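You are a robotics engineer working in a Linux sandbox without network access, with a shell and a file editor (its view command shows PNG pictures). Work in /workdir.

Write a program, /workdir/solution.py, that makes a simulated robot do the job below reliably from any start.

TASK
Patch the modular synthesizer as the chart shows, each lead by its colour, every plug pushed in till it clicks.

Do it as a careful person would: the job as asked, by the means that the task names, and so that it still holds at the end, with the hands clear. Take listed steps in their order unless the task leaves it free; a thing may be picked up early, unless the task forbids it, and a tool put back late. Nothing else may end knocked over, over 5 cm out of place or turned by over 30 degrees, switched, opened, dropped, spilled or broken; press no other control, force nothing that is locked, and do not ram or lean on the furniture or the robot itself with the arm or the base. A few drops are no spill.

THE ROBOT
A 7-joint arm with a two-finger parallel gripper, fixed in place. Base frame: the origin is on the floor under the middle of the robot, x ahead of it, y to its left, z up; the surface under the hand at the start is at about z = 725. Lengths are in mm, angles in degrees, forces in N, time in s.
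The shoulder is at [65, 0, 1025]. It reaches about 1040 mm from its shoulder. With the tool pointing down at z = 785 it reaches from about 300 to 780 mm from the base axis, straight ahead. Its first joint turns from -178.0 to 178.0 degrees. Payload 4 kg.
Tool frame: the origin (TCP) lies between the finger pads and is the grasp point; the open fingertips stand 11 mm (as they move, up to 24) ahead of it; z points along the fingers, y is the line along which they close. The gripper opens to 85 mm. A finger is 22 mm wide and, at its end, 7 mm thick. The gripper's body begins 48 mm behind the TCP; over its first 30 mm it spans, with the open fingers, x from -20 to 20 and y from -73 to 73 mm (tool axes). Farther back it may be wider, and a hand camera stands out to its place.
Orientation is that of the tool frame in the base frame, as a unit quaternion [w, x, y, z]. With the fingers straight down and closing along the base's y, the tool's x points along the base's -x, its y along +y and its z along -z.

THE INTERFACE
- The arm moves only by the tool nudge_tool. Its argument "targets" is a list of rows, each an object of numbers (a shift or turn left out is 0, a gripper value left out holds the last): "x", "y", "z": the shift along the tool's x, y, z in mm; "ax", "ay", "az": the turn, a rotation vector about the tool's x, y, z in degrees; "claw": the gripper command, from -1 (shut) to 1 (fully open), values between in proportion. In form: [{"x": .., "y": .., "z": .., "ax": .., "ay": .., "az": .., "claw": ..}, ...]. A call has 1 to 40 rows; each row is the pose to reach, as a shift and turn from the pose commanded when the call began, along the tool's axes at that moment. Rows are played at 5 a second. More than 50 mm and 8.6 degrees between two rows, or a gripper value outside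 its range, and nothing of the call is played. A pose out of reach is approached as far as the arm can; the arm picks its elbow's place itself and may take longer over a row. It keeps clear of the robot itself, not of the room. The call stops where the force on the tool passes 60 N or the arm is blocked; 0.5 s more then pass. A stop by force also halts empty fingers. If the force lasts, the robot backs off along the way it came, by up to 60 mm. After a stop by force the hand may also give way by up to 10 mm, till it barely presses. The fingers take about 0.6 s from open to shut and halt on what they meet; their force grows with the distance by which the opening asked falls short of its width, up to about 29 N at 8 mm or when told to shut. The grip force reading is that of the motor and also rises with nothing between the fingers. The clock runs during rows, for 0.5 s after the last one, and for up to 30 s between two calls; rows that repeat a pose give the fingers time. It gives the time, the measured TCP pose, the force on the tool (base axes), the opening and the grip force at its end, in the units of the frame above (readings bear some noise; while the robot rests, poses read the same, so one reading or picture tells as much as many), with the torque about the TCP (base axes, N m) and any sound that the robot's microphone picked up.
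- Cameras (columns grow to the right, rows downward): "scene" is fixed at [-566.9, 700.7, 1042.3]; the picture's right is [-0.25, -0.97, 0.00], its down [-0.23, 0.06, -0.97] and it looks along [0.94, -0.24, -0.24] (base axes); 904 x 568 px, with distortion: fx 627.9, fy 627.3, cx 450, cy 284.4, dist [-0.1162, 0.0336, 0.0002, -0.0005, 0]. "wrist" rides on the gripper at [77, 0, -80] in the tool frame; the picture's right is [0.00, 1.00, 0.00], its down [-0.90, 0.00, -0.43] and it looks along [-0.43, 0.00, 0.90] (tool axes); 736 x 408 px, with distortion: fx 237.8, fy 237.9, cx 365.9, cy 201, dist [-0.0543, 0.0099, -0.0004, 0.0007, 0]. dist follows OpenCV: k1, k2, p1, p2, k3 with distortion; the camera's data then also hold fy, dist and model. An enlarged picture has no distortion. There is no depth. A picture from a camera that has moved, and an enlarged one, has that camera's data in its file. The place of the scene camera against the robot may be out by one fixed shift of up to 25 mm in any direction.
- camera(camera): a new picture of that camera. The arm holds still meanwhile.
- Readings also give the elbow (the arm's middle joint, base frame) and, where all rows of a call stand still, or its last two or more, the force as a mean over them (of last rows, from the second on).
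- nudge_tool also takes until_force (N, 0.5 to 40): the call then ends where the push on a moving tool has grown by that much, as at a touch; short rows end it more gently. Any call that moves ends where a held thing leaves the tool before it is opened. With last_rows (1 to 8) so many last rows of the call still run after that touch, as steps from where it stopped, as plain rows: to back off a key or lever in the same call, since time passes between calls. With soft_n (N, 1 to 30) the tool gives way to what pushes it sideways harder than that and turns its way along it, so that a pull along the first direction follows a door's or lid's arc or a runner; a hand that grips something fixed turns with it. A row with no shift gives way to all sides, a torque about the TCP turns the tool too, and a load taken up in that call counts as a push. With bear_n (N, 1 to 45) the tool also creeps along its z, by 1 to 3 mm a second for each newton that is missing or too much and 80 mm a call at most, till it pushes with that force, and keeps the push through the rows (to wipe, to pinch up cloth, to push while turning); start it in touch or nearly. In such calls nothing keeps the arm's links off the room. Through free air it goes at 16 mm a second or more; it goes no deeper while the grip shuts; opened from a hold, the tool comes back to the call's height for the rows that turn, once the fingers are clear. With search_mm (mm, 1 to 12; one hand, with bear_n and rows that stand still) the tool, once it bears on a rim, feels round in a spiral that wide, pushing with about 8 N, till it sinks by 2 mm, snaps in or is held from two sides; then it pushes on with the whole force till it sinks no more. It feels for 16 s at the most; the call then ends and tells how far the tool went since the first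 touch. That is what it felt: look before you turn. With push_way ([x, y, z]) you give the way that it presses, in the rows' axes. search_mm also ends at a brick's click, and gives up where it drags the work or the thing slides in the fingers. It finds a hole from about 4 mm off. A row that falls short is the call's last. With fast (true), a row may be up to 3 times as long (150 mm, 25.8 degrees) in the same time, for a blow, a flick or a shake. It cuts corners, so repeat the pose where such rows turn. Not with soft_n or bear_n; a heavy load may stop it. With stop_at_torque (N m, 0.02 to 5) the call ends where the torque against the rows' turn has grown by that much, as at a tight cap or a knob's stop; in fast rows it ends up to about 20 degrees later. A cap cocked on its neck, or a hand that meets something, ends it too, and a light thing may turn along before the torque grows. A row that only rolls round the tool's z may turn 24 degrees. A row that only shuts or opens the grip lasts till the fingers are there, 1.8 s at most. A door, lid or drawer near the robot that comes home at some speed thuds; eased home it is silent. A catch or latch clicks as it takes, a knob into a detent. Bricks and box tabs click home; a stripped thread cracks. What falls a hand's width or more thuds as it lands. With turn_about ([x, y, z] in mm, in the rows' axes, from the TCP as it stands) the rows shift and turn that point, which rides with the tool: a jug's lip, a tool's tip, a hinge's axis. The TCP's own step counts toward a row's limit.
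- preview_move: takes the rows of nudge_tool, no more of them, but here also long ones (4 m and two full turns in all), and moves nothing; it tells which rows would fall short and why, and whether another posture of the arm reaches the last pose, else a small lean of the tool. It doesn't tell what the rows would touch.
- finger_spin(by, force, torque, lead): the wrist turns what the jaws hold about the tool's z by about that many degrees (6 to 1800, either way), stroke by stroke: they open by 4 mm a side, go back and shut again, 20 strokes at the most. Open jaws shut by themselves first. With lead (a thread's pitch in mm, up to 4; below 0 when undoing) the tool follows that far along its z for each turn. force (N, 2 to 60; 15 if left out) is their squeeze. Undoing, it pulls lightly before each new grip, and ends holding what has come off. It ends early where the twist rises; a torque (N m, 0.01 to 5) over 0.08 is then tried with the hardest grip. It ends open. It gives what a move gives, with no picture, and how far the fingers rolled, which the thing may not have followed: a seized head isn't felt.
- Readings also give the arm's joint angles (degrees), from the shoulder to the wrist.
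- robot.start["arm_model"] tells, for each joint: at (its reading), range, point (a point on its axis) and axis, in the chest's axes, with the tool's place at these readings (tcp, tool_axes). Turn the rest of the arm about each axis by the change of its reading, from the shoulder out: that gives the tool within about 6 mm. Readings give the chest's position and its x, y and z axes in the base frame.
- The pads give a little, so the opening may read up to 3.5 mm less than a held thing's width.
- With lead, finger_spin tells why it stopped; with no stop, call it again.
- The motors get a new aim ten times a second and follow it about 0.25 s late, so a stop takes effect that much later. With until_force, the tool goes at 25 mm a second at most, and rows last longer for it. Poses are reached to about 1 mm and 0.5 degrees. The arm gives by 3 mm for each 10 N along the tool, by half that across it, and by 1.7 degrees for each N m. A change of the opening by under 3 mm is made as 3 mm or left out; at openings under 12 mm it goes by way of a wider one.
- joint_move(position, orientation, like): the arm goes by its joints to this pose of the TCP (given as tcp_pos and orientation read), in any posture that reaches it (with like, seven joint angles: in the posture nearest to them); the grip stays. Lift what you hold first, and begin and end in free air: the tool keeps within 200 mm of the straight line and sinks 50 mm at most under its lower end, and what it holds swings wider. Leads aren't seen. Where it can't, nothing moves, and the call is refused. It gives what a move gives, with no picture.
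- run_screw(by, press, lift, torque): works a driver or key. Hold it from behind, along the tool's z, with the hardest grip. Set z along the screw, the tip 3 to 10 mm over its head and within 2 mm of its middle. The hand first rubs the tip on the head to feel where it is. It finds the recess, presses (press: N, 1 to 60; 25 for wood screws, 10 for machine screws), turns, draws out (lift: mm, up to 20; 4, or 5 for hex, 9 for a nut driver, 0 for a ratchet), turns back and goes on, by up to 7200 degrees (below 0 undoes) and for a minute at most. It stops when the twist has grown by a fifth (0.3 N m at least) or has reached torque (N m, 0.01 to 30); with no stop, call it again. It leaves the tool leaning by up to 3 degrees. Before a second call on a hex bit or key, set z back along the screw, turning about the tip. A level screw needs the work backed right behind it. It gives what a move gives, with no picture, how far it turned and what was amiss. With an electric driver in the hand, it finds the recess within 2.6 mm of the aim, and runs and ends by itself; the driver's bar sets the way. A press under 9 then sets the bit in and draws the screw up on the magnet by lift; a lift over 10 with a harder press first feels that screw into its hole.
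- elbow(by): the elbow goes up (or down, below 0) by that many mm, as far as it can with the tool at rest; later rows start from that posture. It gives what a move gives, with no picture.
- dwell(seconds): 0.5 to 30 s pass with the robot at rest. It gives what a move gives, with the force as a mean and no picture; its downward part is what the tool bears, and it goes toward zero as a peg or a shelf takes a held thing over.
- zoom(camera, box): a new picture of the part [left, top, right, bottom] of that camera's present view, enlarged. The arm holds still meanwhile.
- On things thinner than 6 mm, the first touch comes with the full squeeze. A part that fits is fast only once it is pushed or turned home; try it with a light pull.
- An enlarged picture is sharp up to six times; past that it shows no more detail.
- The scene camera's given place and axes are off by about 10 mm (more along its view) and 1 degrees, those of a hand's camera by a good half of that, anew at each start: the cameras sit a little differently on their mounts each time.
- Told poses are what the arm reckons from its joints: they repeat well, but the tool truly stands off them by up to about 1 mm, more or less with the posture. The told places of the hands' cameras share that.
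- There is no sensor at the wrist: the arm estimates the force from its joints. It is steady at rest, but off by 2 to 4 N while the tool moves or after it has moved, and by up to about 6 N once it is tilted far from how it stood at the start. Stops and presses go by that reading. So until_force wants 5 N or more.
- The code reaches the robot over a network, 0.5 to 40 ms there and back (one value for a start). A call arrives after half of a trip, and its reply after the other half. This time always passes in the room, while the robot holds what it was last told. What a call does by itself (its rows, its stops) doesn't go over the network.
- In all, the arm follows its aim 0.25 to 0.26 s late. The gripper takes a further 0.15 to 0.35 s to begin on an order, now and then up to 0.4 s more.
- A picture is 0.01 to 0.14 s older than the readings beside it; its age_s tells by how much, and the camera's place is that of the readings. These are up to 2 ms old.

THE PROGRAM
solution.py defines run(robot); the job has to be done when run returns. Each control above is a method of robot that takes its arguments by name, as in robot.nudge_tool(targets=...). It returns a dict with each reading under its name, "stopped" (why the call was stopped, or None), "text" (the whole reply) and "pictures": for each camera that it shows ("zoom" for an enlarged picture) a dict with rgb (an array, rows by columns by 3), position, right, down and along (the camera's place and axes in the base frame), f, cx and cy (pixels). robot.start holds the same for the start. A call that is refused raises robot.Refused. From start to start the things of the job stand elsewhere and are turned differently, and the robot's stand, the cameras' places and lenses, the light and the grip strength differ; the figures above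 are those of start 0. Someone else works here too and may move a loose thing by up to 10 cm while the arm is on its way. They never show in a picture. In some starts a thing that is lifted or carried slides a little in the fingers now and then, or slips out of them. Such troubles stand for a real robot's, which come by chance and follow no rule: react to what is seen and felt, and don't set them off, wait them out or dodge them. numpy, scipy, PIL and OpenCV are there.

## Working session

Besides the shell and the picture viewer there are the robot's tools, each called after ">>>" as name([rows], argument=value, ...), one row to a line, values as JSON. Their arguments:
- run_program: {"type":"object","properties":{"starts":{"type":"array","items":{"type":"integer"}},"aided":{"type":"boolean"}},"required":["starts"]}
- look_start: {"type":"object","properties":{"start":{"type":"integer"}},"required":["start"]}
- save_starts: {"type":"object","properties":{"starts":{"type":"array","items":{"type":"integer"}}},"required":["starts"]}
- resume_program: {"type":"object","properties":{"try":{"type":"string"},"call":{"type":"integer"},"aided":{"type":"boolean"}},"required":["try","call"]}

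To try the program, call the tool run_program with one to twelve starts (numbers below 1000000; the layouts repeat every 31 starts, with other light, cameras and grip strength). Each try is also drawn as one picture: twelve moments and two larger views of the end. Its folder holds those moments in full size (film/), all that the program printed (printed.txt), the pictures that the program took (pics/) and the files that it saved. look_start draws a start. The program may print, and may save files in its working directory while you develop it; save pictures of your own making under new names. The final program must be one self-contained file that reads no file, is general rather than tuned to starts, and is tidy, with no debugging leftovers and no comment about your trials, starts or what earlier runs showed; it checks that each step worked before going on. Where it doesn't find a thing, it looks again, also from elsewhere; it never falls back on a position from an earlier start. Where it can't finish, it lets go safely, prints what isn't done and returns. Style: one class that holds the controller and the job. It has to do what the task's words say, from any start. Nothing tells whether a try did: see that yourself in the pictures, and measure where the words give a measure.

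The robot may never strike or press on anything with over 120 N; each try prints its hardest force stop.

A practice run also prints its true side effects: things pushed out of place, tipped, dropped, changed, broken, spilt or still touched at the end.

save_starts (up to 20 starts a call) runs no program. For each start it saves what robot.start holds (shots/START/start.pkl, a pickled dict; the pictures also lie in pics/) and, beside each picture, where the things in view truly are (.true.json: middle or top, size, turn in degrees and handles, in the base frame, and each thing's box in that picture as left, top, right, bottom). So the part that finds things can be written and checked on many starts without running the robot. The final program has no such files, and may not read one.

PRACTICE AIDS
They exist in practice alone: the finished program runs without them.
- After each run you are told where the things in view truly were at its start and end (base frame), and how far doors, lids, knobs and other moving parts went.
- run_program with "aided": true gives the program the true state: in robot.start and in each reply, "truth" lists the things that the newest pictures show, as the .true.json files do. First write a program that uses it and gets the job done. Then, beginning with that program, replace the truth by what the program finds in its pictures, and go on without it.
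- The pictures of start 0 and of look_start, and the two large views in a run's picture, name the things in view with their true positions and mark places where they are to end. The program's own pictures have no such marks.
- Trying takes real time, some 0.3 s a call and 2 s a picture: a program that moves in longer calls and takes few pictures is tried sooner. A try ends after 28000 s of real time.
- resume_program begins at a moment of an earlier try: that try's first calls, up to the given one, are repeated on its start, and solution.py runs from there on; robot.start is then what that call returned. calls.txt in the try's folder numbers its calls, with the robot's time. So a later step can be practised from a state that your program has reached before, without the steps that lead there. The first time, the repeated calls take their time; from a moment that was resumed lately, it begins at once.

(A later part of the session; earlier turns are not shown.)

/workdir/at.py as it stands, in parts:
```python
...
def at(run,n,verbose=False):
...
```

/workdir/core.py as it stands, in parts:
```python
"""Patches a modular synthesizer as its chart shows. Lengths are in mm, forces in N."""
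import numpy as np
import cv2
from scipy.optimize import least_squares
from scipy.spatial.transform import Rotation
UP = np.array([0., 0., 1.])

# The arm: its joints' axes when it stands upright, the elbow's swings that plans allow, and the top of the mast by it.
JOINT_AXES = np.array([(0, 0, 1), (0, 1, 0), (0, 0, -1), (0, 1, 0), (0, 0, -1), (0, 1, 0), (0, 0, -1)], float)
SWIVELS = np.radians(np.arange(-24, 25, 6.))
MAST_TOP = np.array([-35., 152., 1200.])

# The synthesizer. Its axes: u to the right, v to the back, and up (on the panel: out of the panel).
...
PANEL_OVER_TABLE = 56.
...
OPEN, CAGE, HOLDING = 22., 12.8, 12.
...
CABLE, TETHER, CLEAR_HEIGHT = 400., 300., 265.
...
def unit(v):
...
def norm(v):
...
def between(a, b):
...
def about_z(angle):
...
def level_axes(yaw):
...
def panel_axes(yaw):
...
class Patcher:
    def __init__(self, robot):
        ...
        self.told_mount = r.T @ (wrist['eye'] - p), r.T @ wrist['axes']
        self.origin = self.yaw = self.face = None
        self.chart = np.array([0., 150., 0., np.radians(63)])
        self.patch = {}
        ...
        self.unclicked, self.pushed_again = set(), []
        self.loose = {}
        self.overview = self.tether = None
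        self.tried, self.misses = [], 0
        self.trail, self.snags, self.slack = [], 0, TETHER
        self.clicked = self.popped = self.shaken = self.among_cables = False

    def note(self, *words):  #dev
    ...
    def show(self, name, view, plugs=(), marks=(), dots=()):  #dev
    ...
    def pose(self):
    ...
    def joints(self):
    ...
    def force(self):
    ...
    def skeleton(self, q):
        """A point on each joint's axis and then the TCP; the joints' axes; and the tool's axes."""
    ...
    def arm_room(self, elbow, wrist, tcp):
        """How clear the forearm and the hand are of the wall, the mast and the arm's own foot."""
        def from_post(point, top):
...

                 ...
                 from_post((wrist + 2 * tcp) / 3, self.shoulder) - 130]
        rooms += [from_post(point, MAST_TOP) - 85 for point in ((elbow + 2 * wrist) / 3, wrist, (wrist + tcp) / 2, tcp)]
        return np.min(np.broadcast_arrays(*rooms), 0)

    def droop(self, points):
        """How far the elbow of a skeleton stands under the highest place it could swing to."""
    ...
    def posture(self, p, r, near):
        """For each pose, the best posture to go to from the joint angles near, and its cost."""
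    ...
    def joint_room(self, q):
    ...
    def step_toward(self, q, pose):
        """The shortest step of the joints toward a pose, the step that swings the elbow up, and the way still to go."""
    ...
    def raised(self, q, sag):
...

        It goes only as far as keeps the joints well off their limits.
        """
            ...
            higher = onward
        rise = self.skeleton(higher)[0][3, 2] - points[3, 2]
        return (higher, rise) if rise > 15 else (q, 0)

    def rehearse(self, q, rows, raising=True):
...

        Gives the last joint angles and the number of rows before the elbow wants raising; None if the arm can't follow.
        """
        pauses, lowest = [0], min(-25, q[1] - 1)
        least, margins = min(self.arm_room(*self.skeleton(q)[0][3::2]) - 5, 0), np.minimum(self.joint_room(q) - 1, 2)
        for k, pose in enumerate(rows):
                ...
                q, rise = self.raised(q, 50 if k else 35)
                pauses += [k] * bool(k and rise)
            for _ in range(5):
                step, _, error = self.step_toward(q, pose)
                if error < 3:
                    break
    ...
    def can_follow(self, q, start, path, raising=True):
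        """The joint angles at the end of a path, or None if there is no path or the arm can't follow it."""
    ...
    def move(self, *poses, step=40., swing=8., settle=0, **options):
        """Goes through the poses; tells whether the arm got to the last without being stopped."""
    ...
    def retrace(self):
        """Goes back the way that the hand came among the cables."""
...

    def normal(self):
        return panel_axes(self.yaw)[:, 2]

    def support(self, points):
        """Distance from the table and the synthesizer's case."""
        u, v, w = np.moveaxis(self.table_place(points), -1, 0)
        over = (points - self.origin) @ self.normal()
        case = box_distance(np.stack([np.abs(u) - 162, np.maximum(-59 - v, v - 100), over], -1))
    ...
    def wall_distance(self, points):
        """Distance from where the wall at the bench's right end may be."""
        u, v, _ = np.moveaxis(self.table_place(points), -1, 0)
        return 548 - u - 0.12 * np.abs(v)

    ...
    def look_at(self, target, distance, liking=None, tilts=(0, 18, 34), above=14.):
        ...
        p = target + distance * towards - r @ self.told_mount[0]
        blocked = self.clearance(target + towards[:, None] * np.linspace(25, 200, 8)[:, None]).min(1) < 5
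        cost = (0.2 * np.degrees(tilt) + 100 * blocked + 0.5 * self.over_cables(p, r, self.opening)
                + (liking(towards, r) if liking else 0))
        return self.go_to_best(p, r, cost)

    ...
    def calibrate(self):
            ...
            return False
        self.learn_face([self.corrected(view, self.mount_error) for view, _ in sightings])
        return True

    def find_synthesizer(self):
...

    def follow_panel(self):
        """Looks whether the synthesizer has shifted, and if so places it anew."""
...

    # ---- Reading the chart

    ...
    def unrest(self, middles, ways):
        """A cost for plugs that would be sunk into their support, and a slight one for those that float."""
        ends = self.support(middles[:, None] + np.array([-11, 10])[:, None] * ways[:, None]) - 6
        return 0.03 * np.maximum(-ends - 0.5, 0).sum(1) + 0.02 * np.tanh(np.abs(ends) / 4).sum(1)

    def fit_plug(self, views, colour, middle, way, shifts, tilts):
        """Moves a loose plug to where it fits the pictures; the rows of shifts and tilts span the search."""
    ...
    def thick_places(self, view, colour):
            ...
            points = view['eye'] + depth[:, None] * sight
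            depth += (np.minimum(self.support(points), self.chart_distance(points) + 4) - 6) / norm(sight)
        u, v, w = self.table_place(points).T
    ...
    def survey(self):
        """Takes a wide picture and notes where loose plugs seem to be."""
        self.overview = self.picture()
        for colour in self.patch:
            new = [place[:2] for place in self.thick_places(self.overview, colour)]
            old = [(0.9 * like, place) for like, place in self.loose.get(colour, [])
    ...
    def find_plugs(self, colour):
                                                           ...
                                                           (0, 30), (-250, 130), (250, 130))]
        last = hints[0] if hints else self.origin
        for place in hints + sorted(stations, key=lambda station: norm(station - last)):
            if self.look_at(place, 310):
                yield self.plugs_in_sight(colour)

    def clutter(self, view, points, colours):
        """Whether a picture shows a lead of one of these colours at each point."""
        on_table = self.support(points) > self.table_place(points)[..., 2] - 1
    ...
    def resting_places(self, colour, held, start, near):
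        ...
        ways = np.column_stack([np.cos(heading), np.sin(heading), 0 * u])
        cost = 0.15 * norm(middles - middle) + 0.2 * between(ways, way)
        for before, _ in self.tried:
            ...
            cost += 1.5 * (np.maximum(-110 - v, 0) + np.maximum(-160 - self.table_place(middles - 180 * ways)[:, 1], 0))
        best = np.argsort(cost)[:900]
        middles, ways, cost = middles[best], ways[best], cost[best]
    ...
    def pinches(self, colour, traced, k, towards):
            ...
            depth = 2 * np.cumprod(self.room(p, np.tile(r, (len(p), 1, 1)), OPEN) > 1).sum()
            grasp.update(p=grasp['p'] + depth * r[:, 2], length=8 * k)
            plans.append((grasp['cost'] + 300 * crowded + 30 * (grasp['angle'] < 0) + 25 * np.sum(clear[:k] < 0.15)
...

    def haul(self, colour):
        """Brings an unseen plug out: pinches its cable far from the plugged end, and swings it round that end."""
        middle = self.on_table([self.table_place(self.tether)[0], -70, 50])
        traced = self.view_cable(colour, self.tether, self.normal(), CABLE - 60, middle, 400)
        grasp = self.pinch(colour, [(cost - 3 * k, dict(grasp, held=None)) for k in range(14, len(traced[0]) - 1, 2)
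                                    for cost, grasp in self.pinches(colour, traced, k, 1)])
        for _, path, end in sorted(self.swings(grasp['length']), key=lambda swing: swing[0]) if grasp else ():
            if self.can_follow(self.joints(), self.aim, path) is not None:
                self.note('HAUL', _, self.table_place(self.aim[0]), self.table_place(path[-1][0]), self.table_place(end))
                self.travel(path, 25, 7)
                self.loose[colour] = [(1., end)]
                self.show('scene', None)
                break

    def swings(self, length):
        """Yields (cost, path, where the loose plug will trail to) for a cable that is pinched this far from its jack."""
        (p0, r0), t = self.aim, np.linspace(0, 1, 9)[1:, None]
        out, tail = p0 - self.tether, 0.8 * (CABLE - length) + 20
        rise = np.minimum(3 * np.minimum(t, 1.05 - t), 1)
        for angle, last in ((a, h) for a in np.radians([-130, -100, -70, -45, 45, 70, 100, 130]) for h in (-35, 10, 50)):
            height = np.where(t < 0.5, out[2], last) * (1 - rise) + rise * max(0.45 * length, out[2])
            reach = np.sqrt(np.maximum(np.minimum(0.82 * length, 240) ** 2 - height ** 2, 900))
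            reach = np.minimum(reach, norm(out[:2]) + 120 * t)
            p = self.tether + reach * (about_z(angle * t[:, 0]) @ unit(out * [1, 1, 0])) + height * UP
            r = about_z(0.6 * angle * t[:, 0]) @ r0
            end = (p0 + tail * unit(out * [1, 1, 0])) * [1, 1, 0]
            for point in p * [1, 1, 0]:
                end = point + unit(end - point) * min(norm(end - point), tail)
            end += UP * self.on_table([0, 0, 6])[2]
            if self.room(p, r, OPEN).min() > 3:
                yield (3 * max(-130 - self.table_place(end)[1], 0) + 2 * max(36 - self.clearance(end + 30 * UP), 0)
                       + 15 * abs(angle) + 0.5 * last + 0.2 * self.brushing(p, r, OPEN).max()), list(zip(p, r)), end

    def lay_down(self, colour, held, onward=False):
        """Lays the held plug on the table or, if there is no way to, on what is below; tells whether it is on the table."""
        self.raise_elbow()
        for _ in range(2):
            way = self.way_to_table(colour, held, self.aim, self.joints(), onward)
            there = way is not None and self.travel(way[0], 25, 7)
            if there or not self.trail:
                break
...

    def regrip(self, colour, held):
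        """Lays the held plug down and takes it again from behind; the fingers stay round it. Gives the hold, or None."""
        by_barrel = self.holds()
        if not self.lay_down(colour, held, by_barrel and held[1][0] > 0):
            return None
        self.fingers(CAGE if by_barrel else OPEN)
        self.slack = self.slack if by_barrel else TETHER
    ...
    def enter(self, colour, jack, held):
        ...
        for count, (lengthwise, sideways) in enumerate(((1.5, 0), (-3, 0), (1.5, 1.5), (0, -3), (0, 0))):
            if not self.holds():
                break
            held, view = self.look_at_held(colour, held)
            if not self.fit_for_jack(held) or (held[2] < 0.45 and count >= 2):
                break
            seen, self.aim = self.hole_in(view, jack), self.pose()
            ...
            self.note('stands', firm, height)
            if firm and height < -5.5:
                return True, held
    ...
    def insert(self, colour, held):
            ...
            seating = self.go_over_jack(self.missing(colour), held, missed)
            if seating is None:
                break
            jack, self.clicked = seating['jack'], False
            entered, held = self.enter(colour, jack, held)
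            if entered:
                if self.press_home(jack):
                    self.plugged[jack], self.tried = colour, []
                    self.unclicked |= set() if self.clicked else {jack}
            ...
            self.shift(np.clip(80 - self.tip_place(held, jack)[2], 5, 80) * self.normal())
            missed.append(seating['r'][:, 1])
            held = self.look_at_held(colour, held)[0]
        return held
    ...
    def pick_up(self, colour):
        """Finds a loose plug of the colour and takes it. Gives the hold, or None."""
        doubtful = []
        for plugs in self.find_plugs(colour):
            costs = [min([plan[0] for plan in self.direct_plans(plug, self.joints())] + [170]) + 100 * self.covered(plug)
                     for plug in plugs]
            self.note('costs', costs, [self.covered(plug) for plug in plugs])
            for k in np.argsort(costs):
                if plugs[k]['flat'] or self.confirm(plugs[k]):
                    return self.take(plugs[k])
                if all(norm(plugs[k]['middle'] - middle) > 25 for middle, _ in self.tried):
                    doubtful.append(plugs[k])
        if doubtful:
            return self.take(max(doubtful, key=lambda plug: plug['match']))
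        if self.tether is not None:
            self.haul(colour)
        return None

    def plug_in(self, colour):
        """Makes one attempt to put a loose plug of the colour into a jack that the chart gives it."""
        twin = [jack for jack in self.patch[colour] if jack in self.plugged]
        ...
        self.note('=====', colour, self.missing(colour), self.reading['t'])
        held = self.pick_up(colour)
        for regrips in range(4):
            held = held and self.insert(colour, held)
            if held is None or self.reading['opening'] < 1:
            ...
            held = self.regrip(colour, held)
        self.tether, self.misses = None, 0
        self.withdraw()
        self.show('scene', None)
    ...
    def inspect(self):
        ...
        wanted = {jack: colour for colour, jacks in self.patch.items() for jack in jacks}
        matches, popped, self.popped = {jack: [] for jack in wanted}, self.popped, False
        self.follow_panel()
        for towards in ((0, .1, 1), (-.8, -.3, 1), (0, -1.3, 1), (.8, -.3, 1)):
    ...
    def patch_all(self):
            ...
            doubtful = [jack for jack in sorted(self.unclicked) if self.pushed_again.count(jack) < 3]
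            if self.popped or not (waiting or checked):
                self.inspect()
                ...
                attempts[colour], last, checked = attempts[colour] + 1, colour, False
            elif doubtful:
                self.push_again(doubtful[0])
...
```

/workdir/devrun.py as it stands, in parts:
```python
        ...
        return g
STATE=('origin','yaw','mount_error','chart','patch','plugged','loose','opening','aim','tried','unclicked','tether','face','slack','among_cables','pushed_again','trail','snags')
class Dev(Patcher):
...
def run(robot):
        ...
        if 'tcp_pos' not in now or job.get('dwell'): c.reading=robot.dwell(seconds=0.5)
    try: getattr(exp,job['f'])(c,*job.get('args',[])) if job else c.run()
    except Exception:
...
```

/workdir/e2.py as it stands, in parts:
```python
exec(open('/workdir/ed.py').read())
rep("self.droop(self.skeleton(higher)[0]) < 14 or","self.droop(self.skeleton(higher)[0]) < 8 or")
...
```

```bash
cd /workdir && cat ed.py && cat > e1.py <<'E'
exec(open('/workdir/ed.py').read())
rep('''# The arm: its joints' axes when it stands upright, the elbow's swings that plans allow, and the top of the mast by it.
''','''# The arm: its joints' axes when it stands upright, and the elbow's swings that plans allow.
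''')
rep('''MAST_TOP = np.array([-35., 152., 1200.])
''','''# The mast beside the arm: the top of its post, and the underside of its head.
MAST_TOP, MAST_HEAD = np.array([-35., 152., 1200.]), np.array([-50., 135., 1440.])
''')
rep('''        self.origin = self.yaw = self.face = None
''','''        self.origin = self.yaw = self.face = self.bench = None
''')
rep('''        self.tried, self.misses = [], 0
''','''        self.tried, self.misses, self.unlifted = [], 0, 0
''')
rep('''        self.clicked = self.popped = self.shaken = self.among_cables = False
''','''        self.clicked = self.popped = self.shaken = self.unsure = self.among_cables = False
''')
between('''        """How clear the forearm and the hand are of''','''        rooms += [from_post''','''        """How clear the elbow, the forearm and the hand are of the wall, the mast and the arm's own foot."""
        def from_post(point, end, side=1):
            return np.hypot(norm((point - end)[..., :2]), np.maximum(side * (point[..., 2] - end[2]), 0))

        rooms = [self.wall_distance(elbow) - 80, self.wall_distance(wrist) - 57, from_post(elbow, MAST_HEAD, -1) - 112,
                 from_post((wrist + 2 * tcp) / 3, self.shoulder) - 130]
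''')
between('''        It goes only as far as keeps the joints well off''','''        rise = self.skeleton(higher)''','''        It goes only as far as keeps the joints well off their limits and the arm clear.
        """
        points, _, tool = self.skeleton(q)
        higher, least = q, np.minimum(self.joint_room(q) - 2, [30, 10, 30, 3, 30, 12, 35])
        for _ in range(30 * (self.droop(points) > sag)):
            onward = higher + sum(self.step_toward(higher, (points[7], tool))[:2])
            now, then = self.skeleton(higher)[0], self.skeleton(onward)[0]
            if (self.droop(now) < 8 or np.any(self.joint_room(onward) < least)
                    or self.arm_room(*then[3::2]) < min(self.arm_room(*now[3::2]) - 2, 8)):
                break
            higher = onward
''')
rep('''        Gives the last joint angles and the number of rows before the elbow wants raising; None if the arm can't follow.
''','''        Gives the last joint angles and the number of rows till the elbow wants raising or, with the upper arm upright,
        watching. Gives None if the arm can't follow.
''')
rep('''                pauses += [k] * bool(k and rise)
''','''                pauses += [k] * bool(k and (rise or upright))
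''')
rep('''        pauses, lowest = [0], min(-25, q[1] - 1)
''','''        pauses, lowest, upright = [0], min(-25, q[1] - 1), False
''')
rep('''            for _ in range(5):
                step, _, error = self.step_toward(q, pose)
''','''            upright |= abs(q[1]) < 12
            for _ in range(5):
                step, _, error = self.step_toward(q, pose)
''')
rep('''    def normal(self):
''','''    def bench_place(self, points):
        """Like table_place, but from where the synthesizer stood at first."""
        origin, yaw = self.bench or (self.origin, self.yaw)
        return (points - origin + UP * PANEL_OVER_TABLE) @ level_axes(yaw)

    def normal(self):
''')
rep('''        u, v, _ = np.moveaxis(self.table_place(points), -1, 0)
        return 548''','''        u, v, _ = np.moveaxis(self.bench_place(points), -1, 0)
        return 548''')
rep('''        u, v, w = np.moveaxis(self.table_place(points), -1, 0)
        across, along, over =''','''        u, _, w = np.moveaxis(self.bench_place(points), -1, 0)
        across, along, over =''')
between('''        blocked = self.clearance(target''','''        return self.go_to_best(p, r, cost)''','''        open_sight = self.clearance(target + towards[:, None] * np.linspace(25, 200, 15)[:, None]).min(1)
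        cost = (0.2 * np.degrees(tilt) + 100 * (open_sight < 5) + 4 * np.clip(14 - open_sight, 0, 14)
                + 0.5 * self.over_cables(p, r, self.opening) + (liking(towards, r) if liking else 0))
''')
rep('''        self.learn_face([self.corrected(view, self.mount_error) for view, _ in sightings])
''','''        self.learn_face([self.corrected(view, self.mount_error) for view, _ in sightings])
        self.bench = self.origin, self.yaw
''')
between('''    def follow_panel(self):''','''    # ---- Reading the chart''','''    def place_panel(self, view, tolerance, least=0.15):
        """Places the synthesizer anew if a picture shows it shifted by more than the tolerance; tells whether so."""
        origin, yaw, foot = self.origin, self.yaw, self.chart_frame(self.chart)[0]
        match = self.match_face(view)
        self.note('FOLLOW' if tolerance < 2 else 'watch', match, least, (self.origin - origin) @ level_axes(yaw), np.degrees(self.yaw - yaw))
        if match < least or norm(self.origin - origin) + 130 * abs(self.yaw - yaw) < tolerance:
            self.origin, self.yaw = origin, yaw
            return False
        self.note('SHIFTED')
        self.chart = np.r_[self.table_place(foot)[:2], self.chart[2] + yaw - self.yaw, self.chart[3]]
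        if self.tether is not None:
            self.tether = self.on_panel((self.tether - origin) @ panel_axes(yaw))
        return True

    def follow_panel(self):
        """Goes and looks where exactly the synthesizer stands."""
        view = self.view_panel()
        self.show('follow', view)
        self.place_panel(view, 1.5)
        self.shaken = False

    def has_shifted(self, view):
        """Checks the synthesizer's place in a picture taken in passing, and corrects it if it is far off."""
        fit = np.sum(self.flat_panel(self.relief(view), view) * self.face) / np.sum(self.face ** 2)
        self.note('face', fit)
        shifted = fit < 0.22 and self.place_panel(view, 5, max(0.15, 2 * fit))
        self.shaken |= shifted
        return shifted

''')
between('''        ends = self.support(middles[:, None] + np.array([-11, 10])''','''    def fit_plug(''','''        ends = middles[:, None] + np.array([-11, 10])[:, None] * ways[:, None]
        sunk, afloat = np.maximum(5.5 - self.support(ends), 0), np.abs(self.support(ends - 6 * UP))
        return (0.03 * sunk + 0.02 * np.tanh(afloat / 4)).sum(1)

''')
rep('''(np.minimum(self.support(points), self.chart_distance(points) + 4) - 6) / norm(sight)''','''np.minimum(self.support(points - 6 * UP), self.chart_distance(points) - 2) / norm(sight)''')
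rep('''        self.overview = self.picture()
''','''        self.overview = self.picture()
        self.has_shifted(self.overview)
''')
between('''        last = hints[0] if hints else self.origin''','''    def clutter(''','''        last = hints[0] if hints else self.origin
        stations.sort(key=lambda station: norm(station - last))
        for place in hints + (stations[:3] if self.tether is not None and self.unlifted != 1 else stations):
            if self.look_at(place, 310):
                yield self.plugs_in_sight(colour)

''')
between('''        cost = 0.15 * norm(middles - middle) + 0.2 * between(ways, way)''','''        best = np.argsort(cost)[:900]''','''        backward = np.maximum(np.sum((middle - middles) * ways, 1), 0)
        cost = 0.15 * norm(middles - middle) + 0.2 * between(ways, way) + 0.15 * backward
        for before, _ in self.tried:
            cost += 0.5 * np.maximum(50 - norm(middles - before), 0)
        others = [place for c in self.loose if c != colour and self.missing(c) for _, place in self.loose[c][:2]]
        for other in others + self.uneven:
            cost += 3 * np.maximum(55 - norm(middles - other), 0)
        if self.tether is None:
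            trailing = self.bench_place(middles - 180 * ways)[:, 1]
            cost += 1.5 * (np.maximum(-110 - self.bench_place(middles)[:, 1], 0) + np.maximum(-160 - trailing, 0))
        else:
            apart = norm((middles - self.tether)[:, :2])
            cost += (np.maximum(norm(middles - 60 * ways - self.tether) - 200, 0) + np.maximum(apart - 205, 0)
                     + 0.6 * np.maximum(np.abs(apart - 155) - 28, 0)
                     + 3 * np.maximum(norm(middles - norm(held[0]) * ways - self.tether) - self.slack, 0))
        body = middles[:, None] + np.array([-45, -30, -15, 0, 15, 30])[:, None] * ways[:, None]
        cost[(self.clearance(body + 20 * UP).min(1) < 24) | (self.bench_place(middles)[:, 1] < -156)] = np.inf
        cost += np.maximum(-160 - self.bench_place(body)[..., 1].min(1), 0) + 2.5 * len(self.plugged) * (np.abs(u) < 190)
''')
rep('''        self.loose = {}
''','''        self.loose, self.uneven = {}, []
''')
between('''    def haul(self, colour):''','''    def regrip(self''','''    def haul(self, colour):
        """Fishes out a plug that can't be seen or taken, by its cable, and lays it on the open table."""
        middle = self.on_table([self.table_place(self.tether)[0], -70, 50])
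        traced = self.view_cable(colour, self.tether, self.normal(), CABLE - 70, middle, 400)
        grasp = self.pinch(colour, [(cost + 4 * abs(k - 32), dict(grasp, held=None))
                                    for k in range(14, len(traced[0]) - 1, 2)
                                    if self.bench_place(traced[0][k])[1] > -172 or self.support(traced[0][k]) > 20
                                    for cost, grasp in self.pinches(colour, traced, k, 1)])
        for cost, p, r, end in sorted(self.swings(grasp), key=lambda swing: swing[0])[:40] if grasp else ():
            path = list(zip(p, r))
            if self.room(p, r, OPEN).min() > 3 and self.can_follow(self.joints(), self.aim, path) is not None:
                self.note('HAUL', cost, self.table_place(self.aim[0]), self.table_place(p[[2, -3, -1]]), self.table_place(end))
                self.travel(path, 25, 7)
                self.loose[colour] = [(1., end)]
                self.show('scene', None)
                break
        self.withdraw()

    def swings(self, grasp):
        """Yields the ways to lift a pinched cable, swing it round its plugged end and lower it.

        Each has a cost, the tool's places and axes, and where the loose plug will then lie.
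        """
        (p0, r0), floor = self.aim, self.on_table([0, 0, 6])[2]
        leash, tail = min(0.82 * grasp['length'], self.slack), CABLE - grasp['length']
        out, along = (p0 - self.tether) * [1, 1, 0], unit(grasp['along'] * [1, 1, 0])
        spread, swung, high = np.array([(.2, 0, .4), (.6, 0, .75), (1, .1, 1), (1, .3, 1), (1, .5, 1), (1, .7, 1),
                                        (1, .85, .6), (1, 1, 0)]).T
        for angle, share, roll in product(np.radians([-150, -120, -90, -60, -35, 35, 60, 90, 120, 150]), (.55, .7, .85),
                                          np.radians([-60, 0, 60])):
            reach = norm(out) + spread * (share * leash - norm(out))
            low = np.where(swung < 0.5, p0[2], floor + 70)
            p = self.tether + reach[:, None] * (about_z(angle * swung) @ unit(out))
            p[:, 2] = low + high * np.maximum(self.tether[2] + leash * np.sqrt(1 - share ** 2) - low, 0)
            rolls, end = about_z((0.6 * angle + roll) * swung), p0 + (tail + 40) * along
            for bight in p + 45 * rolls @ along:
                lag, behind = np.sqrt(max(tail ** 2 - (bight[2] - floor) ** 2, 0)), (end - bight) * [1, 1, 0]
                end = np.r_[(bight + unit(behind) * min(norm(behind), lag))[:2], floor]
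            yield (3 * max(-135 - self.bench_place(end)[1], 0) + 2 * max(50 - self.clearance(end + 45 * UP), 0)
                   + 0.5 * max(abs(norm((end - self.tether)[:2]) - 165) - 25, 0) + 12 * abs(angle) + 8 * abs(roll)
                   + 60 * max(1 - self.clearance(p[-1]) / 70, 0)), p, rolls @ r0, end

    def lay_down(self, colour, held, onward=False):
        """Lays the held plug on the table or, if there is no way to, on what is below; tells whether it is on the table."""
        self.raise_elbow()
        for tries in (1, 2, 3):
            way = self.way_to_table(colour, held, self.aim, self.joints(), onward)
            there = way is not None and self.travel(way[0], 25, 7)
            if there:
                self.raise_elbow()
                self.move((way[1][0] + 12 * UP, way[1][1]), way[1], step=5, settle=1, until_force=11)
                self.note('down', self.off(way[1]), self.pose()[0][2] - way[1][0][2], self.reading['opening'])
                if self.pose()[0][2] < way[1][0][2] + 4.5 or tries == 3 or not self.holds():
                    break
                self.uneven.append(way[1][0] + way[1][1] @ held[0])
                self.shift(40 * UP)
            elif self.trail and tries < 3:
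                self.retrace()
            else:
                p, r = self.aim[0] - np.arange(0, 300, 4.)[:, None] * UP, self.aim[1]
                free = np.cumprod(self.room(p, np.tile(r, (len(p), 1, 1)), OPEN) > 2).sum()
                self.move((p[max(free - 1, 0)], r), step=5, until_force=11)
                break
        self.note('laid', there, self.table_place(self.pose()[0] + self.pose()[1] @ held[0]), self.force())
        self.loose[colour] = [(1., self.pose()[0] + self.pose()[1] @ held[0])]
        return there and self.off(way[1]) < 12 and self.reading['opening'] > 1

''')
rep('''length=8 * k)''','''length=8 * k, along=along)''')
rep('''import numpy as np
import cv2
''','''from itertools import product

import cv2
import numpy as np
''')
rep('''        by_barrel = self.holds()
        if not self.lay_down(colour, held, by_barrel and held[1][0] > 0):
            return None
''','''        if not self.lay_down(colour, held, self.holds() and held[1][0] > 0):
            return None
        by_barrel = self.holds()
''')
rep('''            if firm and height < -5.5:''','''            if firm and (height < -5.5 or held[2] < 0.45):''')
rep('''            if seating is None:
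                break
            jack, self.clicked''','''            if seating is None:
                break
            view = self.picture()
            self.show('over', view)
            if self.has_shifted(view):
                continue
            jack, self.clicked''')
rep('''            missed.append(seating['r'][:, 1])
''','''            if not self.holds():
                self.unsure = True
                return None
            missed.append(seating['r'][:, 1])
''')
between('''        doubtful = []
        for plugs in self.find_plugs''','''    def plug_in(''','''        doubtful = []
        if self.tether is not None and self.unlifted >= 2 and self.unlifted % 2 == 0:
            self.haul(colour)
        for plugs in self.find_plugs(colour):
            costs = [min([plan[0] for plan in self.direct_plans(plug, self.joints())] + [170]) + 100 * self.covered(plug)
                     for plug in plugs]
            self.note('costs', costs, [self.covered(plug) for plug in plugs])
            for plug in (plugs[k] for k in np.argsort(costs)):
                if plug['flat'] or self.confirm(plug):
                    return self.take(plug)
                if plug['match'] > 0.6 and all(norm(plug['middle'] - middle) > 25 for middle, _ in self.tried):
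                    doubtful.append(plug)
        if doubtful:
            return self.take(max(doubtful, key=lambda plug: plug['match']))
        self.unlifted += self.unlifted % 2 == 0
        return None

''')
rep('''        held = self.pick_up(colour)
''','''        held = self.pick_up(colour)
        self.unlifted = 0 if held else self.unlifted + 1
''')
rep('''        self.tether, self.misses = None, 0
''','''        self.tether, self.misses, self.uneven = None, 0, []
''')
rep('''        matches, popped, self.popped = {jack: [] for jack in wanted}, self.popped, False
''','''        matches, popped = {jack: [] for jack in wanted}, self.popped
        self.popped = self.unsure = False
''')
between('''            if self.popped or not (waiting or checked):''','''            elif doubtful:''','''            if self.popped or self.unsure or not (waiting or checked):
                self.inspect()
                checked = True
            elif self.shaken:
                self.follow_panel()
            elif waiting:
                colour = min(waiting, key=lambda c: (attempts[c] // 8, len(self.missing(c)), c != last, self.turn_of(c)))
                self.tried, self.unlifted = (self.tried[-7:], self.unlifted) if colour == last else ([], 0)
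                self.plug_in(colour)
                attempts[colour], last, checked = attempts[colour] + 1, colour, False
                self.unsure |= attempts[colour] % 8 == 6
''')
save()
E
python e1.py && python -c "import core" && grep -n "unlifted" core.py
```

```text
s=open('/workdir/core.py').read()
def rep(a,b,n=1):
    global s
    assert s.count(a)>=1,a
    assert n==0 or s.count(a)==n,(s.count(a),a)
    s=s.replace(a,b)
def between(a,b,new):
    global s
    i=s.index(a); j=s.index(b,i) if b else len(s)
    s=s[:i]+new+s[j:]
def save(): open('/workdir/core.py','w').write(s)
209:        self.tried, self.misses, self.unlifted = [], 0, 0
1373:        for place in hints + (stations[:3] if self.tether is not None and self.unlifted != 1 else stations):
2056:        if self.tether is not None and self.unlifted >= 2 and self.unlifted % 2 == 0:
2069:        self.unlifted += self.unlifted % 2 == 0
2078:        self.unlifted = 0 if held else self.unlifted + 1
2165:                self.tried, self.unlifted = (self.tried[-7:], self.unlifted) if colour == last else ([], 0)
```

```bash
cd /workdir && cat > e2.py <<'E'
exec(open('/workdir/ed.py').read())
rep('''self.unlifted != 1 else stations''','''self.unlifted < 2 else stations''')
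rep('''self.unlifted >= 2 and self.unlifted % 2 == 0:''','''self.unlifted >= 2:''')
rep('''        self.unlifted += self.unlifted % 2 == 0
''','''        self.unlifted += 1
''')
rep('''                if plug['match'] > 0.6 and all(norm(plug['middle'] - middle) > 25 for middle, _ in self.tried):
''','''                untried = all(norm(plug['middle'] - middle) > 25 for middle, _ in self.tried)
                if untried and (plug['match'] > 0.6 or self.unlifted > 3):
''')
rep('''                self.loose[colour] = [(1., end)]
''','''                self.loose[colour], self.unlifted = [(1., end)], 0
''')
save()
E
python e2.py; cat exp.py | head -60; cat solution.py; cat sum.sh
python - <<'E'
s=open('/workdir/devrun.py').read()
if 'mode.txt' not in s:
    s=s.replace("""    try: getattr(exp,job['f'])(c,*job.get('args',[])) if job else c.run()""","""    if not job and os.path.exists('/workdir/mode.txt'):
        import exp; job=dict(f=open('/workdir/mode.txt').read().strip())
    try: getattr(exp,job['f'])(c,*job.get('args',[])) if job else c.run()""")
    s=s.replace("'trail','snags')","'trail','snags','bench','unlifted','uneven')")
    open('/workdir/devrun.py','w').write(s)
E
```

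```text
from devrun import *
def retake(c,colour,angles):
    c.withdraw(); c.tried=[]
    keep=core.FROM_ABOVE; core.FROM_ABOVE=angles
    dp=c.direct_plans; c.direct_plans=lambda *a,**k: []
    held=c.pick_up(colour)
    del c.direct_plans; core.FROM_ABOVE=keep
    return held
def pivot(c,colour,held,opening,last=29):
    c.note('#### pivot',opening)
    if not c.lay_down(colour,held,True): return
    p,r=c.pose(); plug=c.as_laid(colour,held,(p,r)); way=plug['way']
    c.fingers(opening); c.note('light',c.reading['opening'],c.reading['finger_force'],c.reading['t'])
    c.aim=c.pose(); held=c.look_at_held(colour,held)[0]
    a0=np.degrees(np.arctan2(np.sin(np.arccos(r[:,2]@way)),r[:,2]@way))
    corner=p+r@[-11,0,24]; corner[2]=c.on_table([0,0,.8])[2]
    angles=np.linspace(a0,last,int((a0-last)/5)+2)[1:]
    poses=[]
    for a in angles:
        R=c.holding(c.in_hand(a),corner,frame(way,UP))[1]; P=corner-R@[-11,0,24]
        P[2]+=max(0,corner[2]-(P+R@[11,0,24])[2]); poses.append((P,R))
    for i in range(0,len(poses),4):
        c.move(*poses[i:i+4],settle=1,until_force=16); c.note('pitched',angles[:i+4][-1],c.force(),c.reading['opening'])
        held=c.look_at_held(colour,held)[0]
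    c.fingers(0); c.note('shut',c.reading['opening']); c.shift(50*UP)
    held=c.look_at_held(colour,held)[0]; c.note('RESULT',c.fit_for_jack(held))
    c.lay_down(colour,held)
def pivots(c,colour,tests):
    c.among_cables=True; c.opening=12; c.overview=pickle.load(open('/workdir/runs/019_start44/d/0075_survey_white.pkl','rb'))['view']
    held=c.look_at_held(colour,c.in_hand(105))[0]
    for k,(angles,opening) in enumerate(tests):
        if k: held=retake(c,colour,angles)
        if held and c.holds(): pivot(c,colour,held,opening)
def attempts(c,colours,limit):
    t=c.reading['t']
    for colour in colours:
        while c.missing(colour) and c.reading['t']<t+limit:
            c.plug_in(colour)
import sys
sys.path.insert(0,'/workdir')
from devrun import run
#!/bin/bash
# one line per attempt
python - "$@" <<'P'
import sys,re
for run in sys.argv[1:]:
    out=[];print('##',run)
    for l in open(f'/workdir/runs/{run}/log.txt'):
        w=l.split()
        if len(w)<2: continue
        k=w[1]
        if k=='=====': out.append(f"{w[0]} {w[2][:3]}{'2' if l.count('(')==2 else '1'} t{float(w[-1]):.0f}:"); continue
        if not out: continue
        t={'in':lambda:'s%d'%len(re.findall('True|False',l)),'confirm':lambda:'c','plan':lambda:'P'+w[3],'moved':lambda:'mv','shut':lambda:'sh%.0f'%float(w[2]),'CABLE':lambda:'CAB','pinched':lambda:'pin%.0f'%float(w[2]),'HELD':lambda:'SNAG' if w[3]=='True' else 'h','FOLLOW':lambda:'F(%s)'%' '.join(w[2:]).replace(' 0.00]',']').replace(' 0.0]',']'),'NO':lambda:'NOWAY','no':lambda:'noon','seat':lambda:'I',
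           'REGRIP':lambda:'RG'+('-' if w[2] in('None','False') else ''),'skimmed':lambda:'sk'+w[2],'carry':lambda:'>'+w[2][1]+w[3][0],'touch':lambda:'t','push':lambda:'p','regripped':lambda:'R','INSERTED':lambda:'OK','UNCLICKED':lambda:'UNCLICKED','NOT':lambda:'NOENT','UNWIND':lambda:'UNW',
           'HEARD':lambda:'' if 'snap' in l else '!'+'_'.join(w[2:5]),'move':lambda:'' if 'as much as' in l else 'STOP','SOUGHT':lambda:'seek'+('-' if w[2] in('None','False') else ''),'HAUL':lambda:'HAUL','preview':lambda:'x','rehearsal':lambda:'y','REPAIR':lambda:'REPAIR','laid':lambda:'' if w[2]=='True' else 'laid-'}.get(k)
        if t and t(): out[-1]+=' '+t()
    for o in out: print(re.sub(r'( \S+)(?:\1(?= |$))+',lambda m:m.group(1)+'*%d'%(len(m.group(0))//len(m.group(1))),o)[:260])
P
```

```bash
cd /workdir && cat >> exp.py <<'E'
def spoil(c,colour,mode,rng):
    twin=[j for j in c.patch[colour] if j in c.plugged][0]
    c.tether,c.slack=c.on_panel(JACKS[twin]+35*UP),TETHER
    c.note('=====',colour,c.missing(colour),c.reading['t'])
    held=c.pick_up(colour); ok=False
    if held:
        p,r=c.aim; way=r@held[1]; tu=c.table_place(c.tether); A=level_axes(c.yaw); opts=[]
        for du in (-130,-100,-70,70,100,130) if mode=='wall' else (-60,-20,20,60):
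          for head in ([1,0,0],[-1,0,0]) if mode=='wall' else ([0,-1,0],[.7,-.7,0],[-.7,-.7,0]):
            if mode=='wall' and abs(tu[0]+du)>140: continue
            h=A@head; R=about_z(np.arctan2(np.cross(way,h)[2],way[:2]@h[:2]))@r
            for z in (20,30,40,50,60):
                m=c.on_table([tu[0]+du,-72 if mode=='wall' else tu[1]-290,z]); P=m-R@held[0]
                if c.room(P[None],R[None],OPEN)[0]>3:
                    q,cost=c.posture(P[None],R[None],c.joints())
                    opts.append((cost[0]+z+c.brushing(P[None],R[None],OPEN)[0]+40*rng.random(),P,R,q[0])); break
        for cost,P,R,q in sorted(opts,key=lambda o:o[0])[:8]:
            path=np.isfinite(cost) and c.route(c.aim,c.joints(),(P,R),q,HOLDING)
            if path and c.can_follow(c.joints(),c.aim,path) is not None:
                ok=c.travel(path,25,7); break
        c.note('SPOILT',mode,ok,c.table_place(c.aim[0]))
    c.withdraw(); c.show('scene',None); c.tether=None; c.tried=[]; c.loose[colour]=[]
def hard(c):
    rng=np.random.default_rng(int(abs(sum(c.reading['tcp_pos']))*10))
    c.fingers(OPEN)
    if not(c.find_synthesizer() and c.read_chart()): return
    for u,v in ((240,-30),(0,-130),(-240,-30)):
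        c.look_at(c.on_table([u,v,0]),330); c.survey()
    k=rng.integers(2)
    def go(colour,left):
        c.tried=[]; c.unlifted=0
        while len(c.missing(colour))>left and c.reading['t']<1000:
            if c.popped or c.unsure: c.inspect()
            elif c.shaken: c.follow_panel()
            else: c.tried=c.tried[-7:]; c.plug_in(colour)
    for colour in rng.permutation(list(c.patch)):
        colour=str(colour)
        if c.reading['t']>720: break
        go(colour,1); k+=1
        if len(c.missing(colour))==1 and c.reading['t']<850: spoil(c,colour,('wall','edge')[k%2],rng); go(colour,0)
E
cat > t46.py <<'E'
from at import *
import time,exp
run='022_start50'
n=[int(l.split()[0]) for l in open(f'runs/{run}/log.txt') if ' HAUL ' in l]; print(n)
for N in n[:2]:
    c=at(run,N,True); c.bench=(c.origin,c.yaw)
    tw=[j for j in c.patch[c.colour] if j in c.plugged][0]; c.tether=c.on_panel(JACKS[tw]+35*UP); c.slack=TETHER
    print('tether',fmt(c.table_place(c.tether)),'hand',fmt(c.table_place(c.aim[0])))
    g=dict(length=240,along=c.aim[1][:,0]*np.sign(c.aim[1][:,0]@(c.aim[0]-c.tether)))
    t=time.time(); S=sorted(c.swings(g),key=lambda s:s[0]); print(time.time()-t)
    for cost,p,r,end in S[:6]:
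        print('%.0f'%cost,fmt(c.table_place(p[[0,2,5,7]])),'end',fmt(c.table_place(end)),'room %.0f'%c.room(p,r,OPEN).min(),c.can_follow(c.joints(),c.aim,list(zip(p,r))) is not None)
    t=time.time(); print(len(c.resting_places(c.colour,c.in_hand(75),c.aim,c.joints())),time.time()-t)
    print(c.has_shifted(c.overview))
E
OMP_NUM_THREADS=1 python t46.py
```

```text
[724, 1043]
tether [75.0 -49.6 75.2] hand [197.0 -90.3 32.3]
0.11513090133666992
16 [[198.7 -90.9 105.7] [202.8 -101.1 215.8] [175.8 -143.5 215.8] [157.0 -160.3 76.0]] end [219.9 -134.4 6.0] room 46 True
18 [[204.3 -92.8 90.9] [236.6 -92.8 178.9] [241.4 -32.0 178.9] [235.4 -2.0 76.0]] end [286.3 -32.8 6.0] room 45 False
19 [[193.1 -89.0 115.2] [175.4 -90.1 239.6] [154.2 -123.3 239.6] [139.4 -136.5 76.0]] end [190.0 -116.8 6.0] room 46 True
21 [[204.3 -92.8 90.9] [236.6 -92.8 178.9] [241.4 -32.0 178.9] [235.4 -2.0 76.0]] end [274.3 -62.7 6.0] room 45 True
24 [[204.3 -92.8 90.9] [236.6 -92.8 178.9] [241.4 -32.0 178.9] [235.4 -2.0 76.0]] end [275.3 -2.5 6.0] room 21 False
26 [[198.7 -90.9 105.7] [208.1 -85.2 215.8] [212.0 -35.1 215.8] [207.1 -10.4 76.0]] end [257.0 -35.9 6.0] room 24 False
17 1.0296478271484375
face 0.13
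watch 0.14 0.27 [-0.25 0.26 0.00] 0.00
False
tether [25.0 25.6 102.6] hand [-54.2 -88.3 56.0]
0.11858892440795898
16 [[-54.1 -88.2 130.8] [-46.5 -92.1 243.1] [0.4 -109.9 243.1] [25.5 -112.1 76.0]] end [-31.8 -106.5 6.0] room 1 True
22 [[-50.7 -83.3 140.3] [-31.2 -66.9 266.9] [5.7 -80.9 266.9] [25.4 -82.6 76.0]] end [-16.6 -113.7 6.0] room 17 True
26 [[-54.1 -88.2 130.8] [-41.3 -95.1 243.1] [42.3 -111.1 243.1] [83.7 -99.0 76.0]] end [18.7 -111.5 6.0] room 2 True
26 [[-57.4 -93.0 116.1] [-61.9 -117.3 206.2] [-4.9 -139.0 206.2] [25.6 -141.7 76.0]] end [-49.9 -138.4 6.0] room 25 True
31 [[-50.7 -83.3 140.3] [-31.2 -66.9 266.9] [5.7 -80.9 266.9] [25.4 -82.6 76.0]] end [19.7 -127.0 6.0] room 24 False
32 [[-54.1 -88.2 130.8] [-46.5 -92.1 243.1] [0.4 -109.9 243.1] [25.5 -112.1 76.0]] end [-19.2 -143.1 6.0] room 37 True
17 1.2284417152404785
face 0.10
watch 0.11 0.20 [-0.10 0.71 0.00] -0.20
False
```

```bash
cd /workdir && echo hard > mode.txt && sed -i "s/'REPAIR':lambda:'REPAIR'/'REPAIR':lambda:'REPAIR','SPOILT':lambda:'SPOILT-'+w[2]+w[3],'SHIFTED':lambda:'SHIFTED'/" sum.sh
```

```text
(no output)
```

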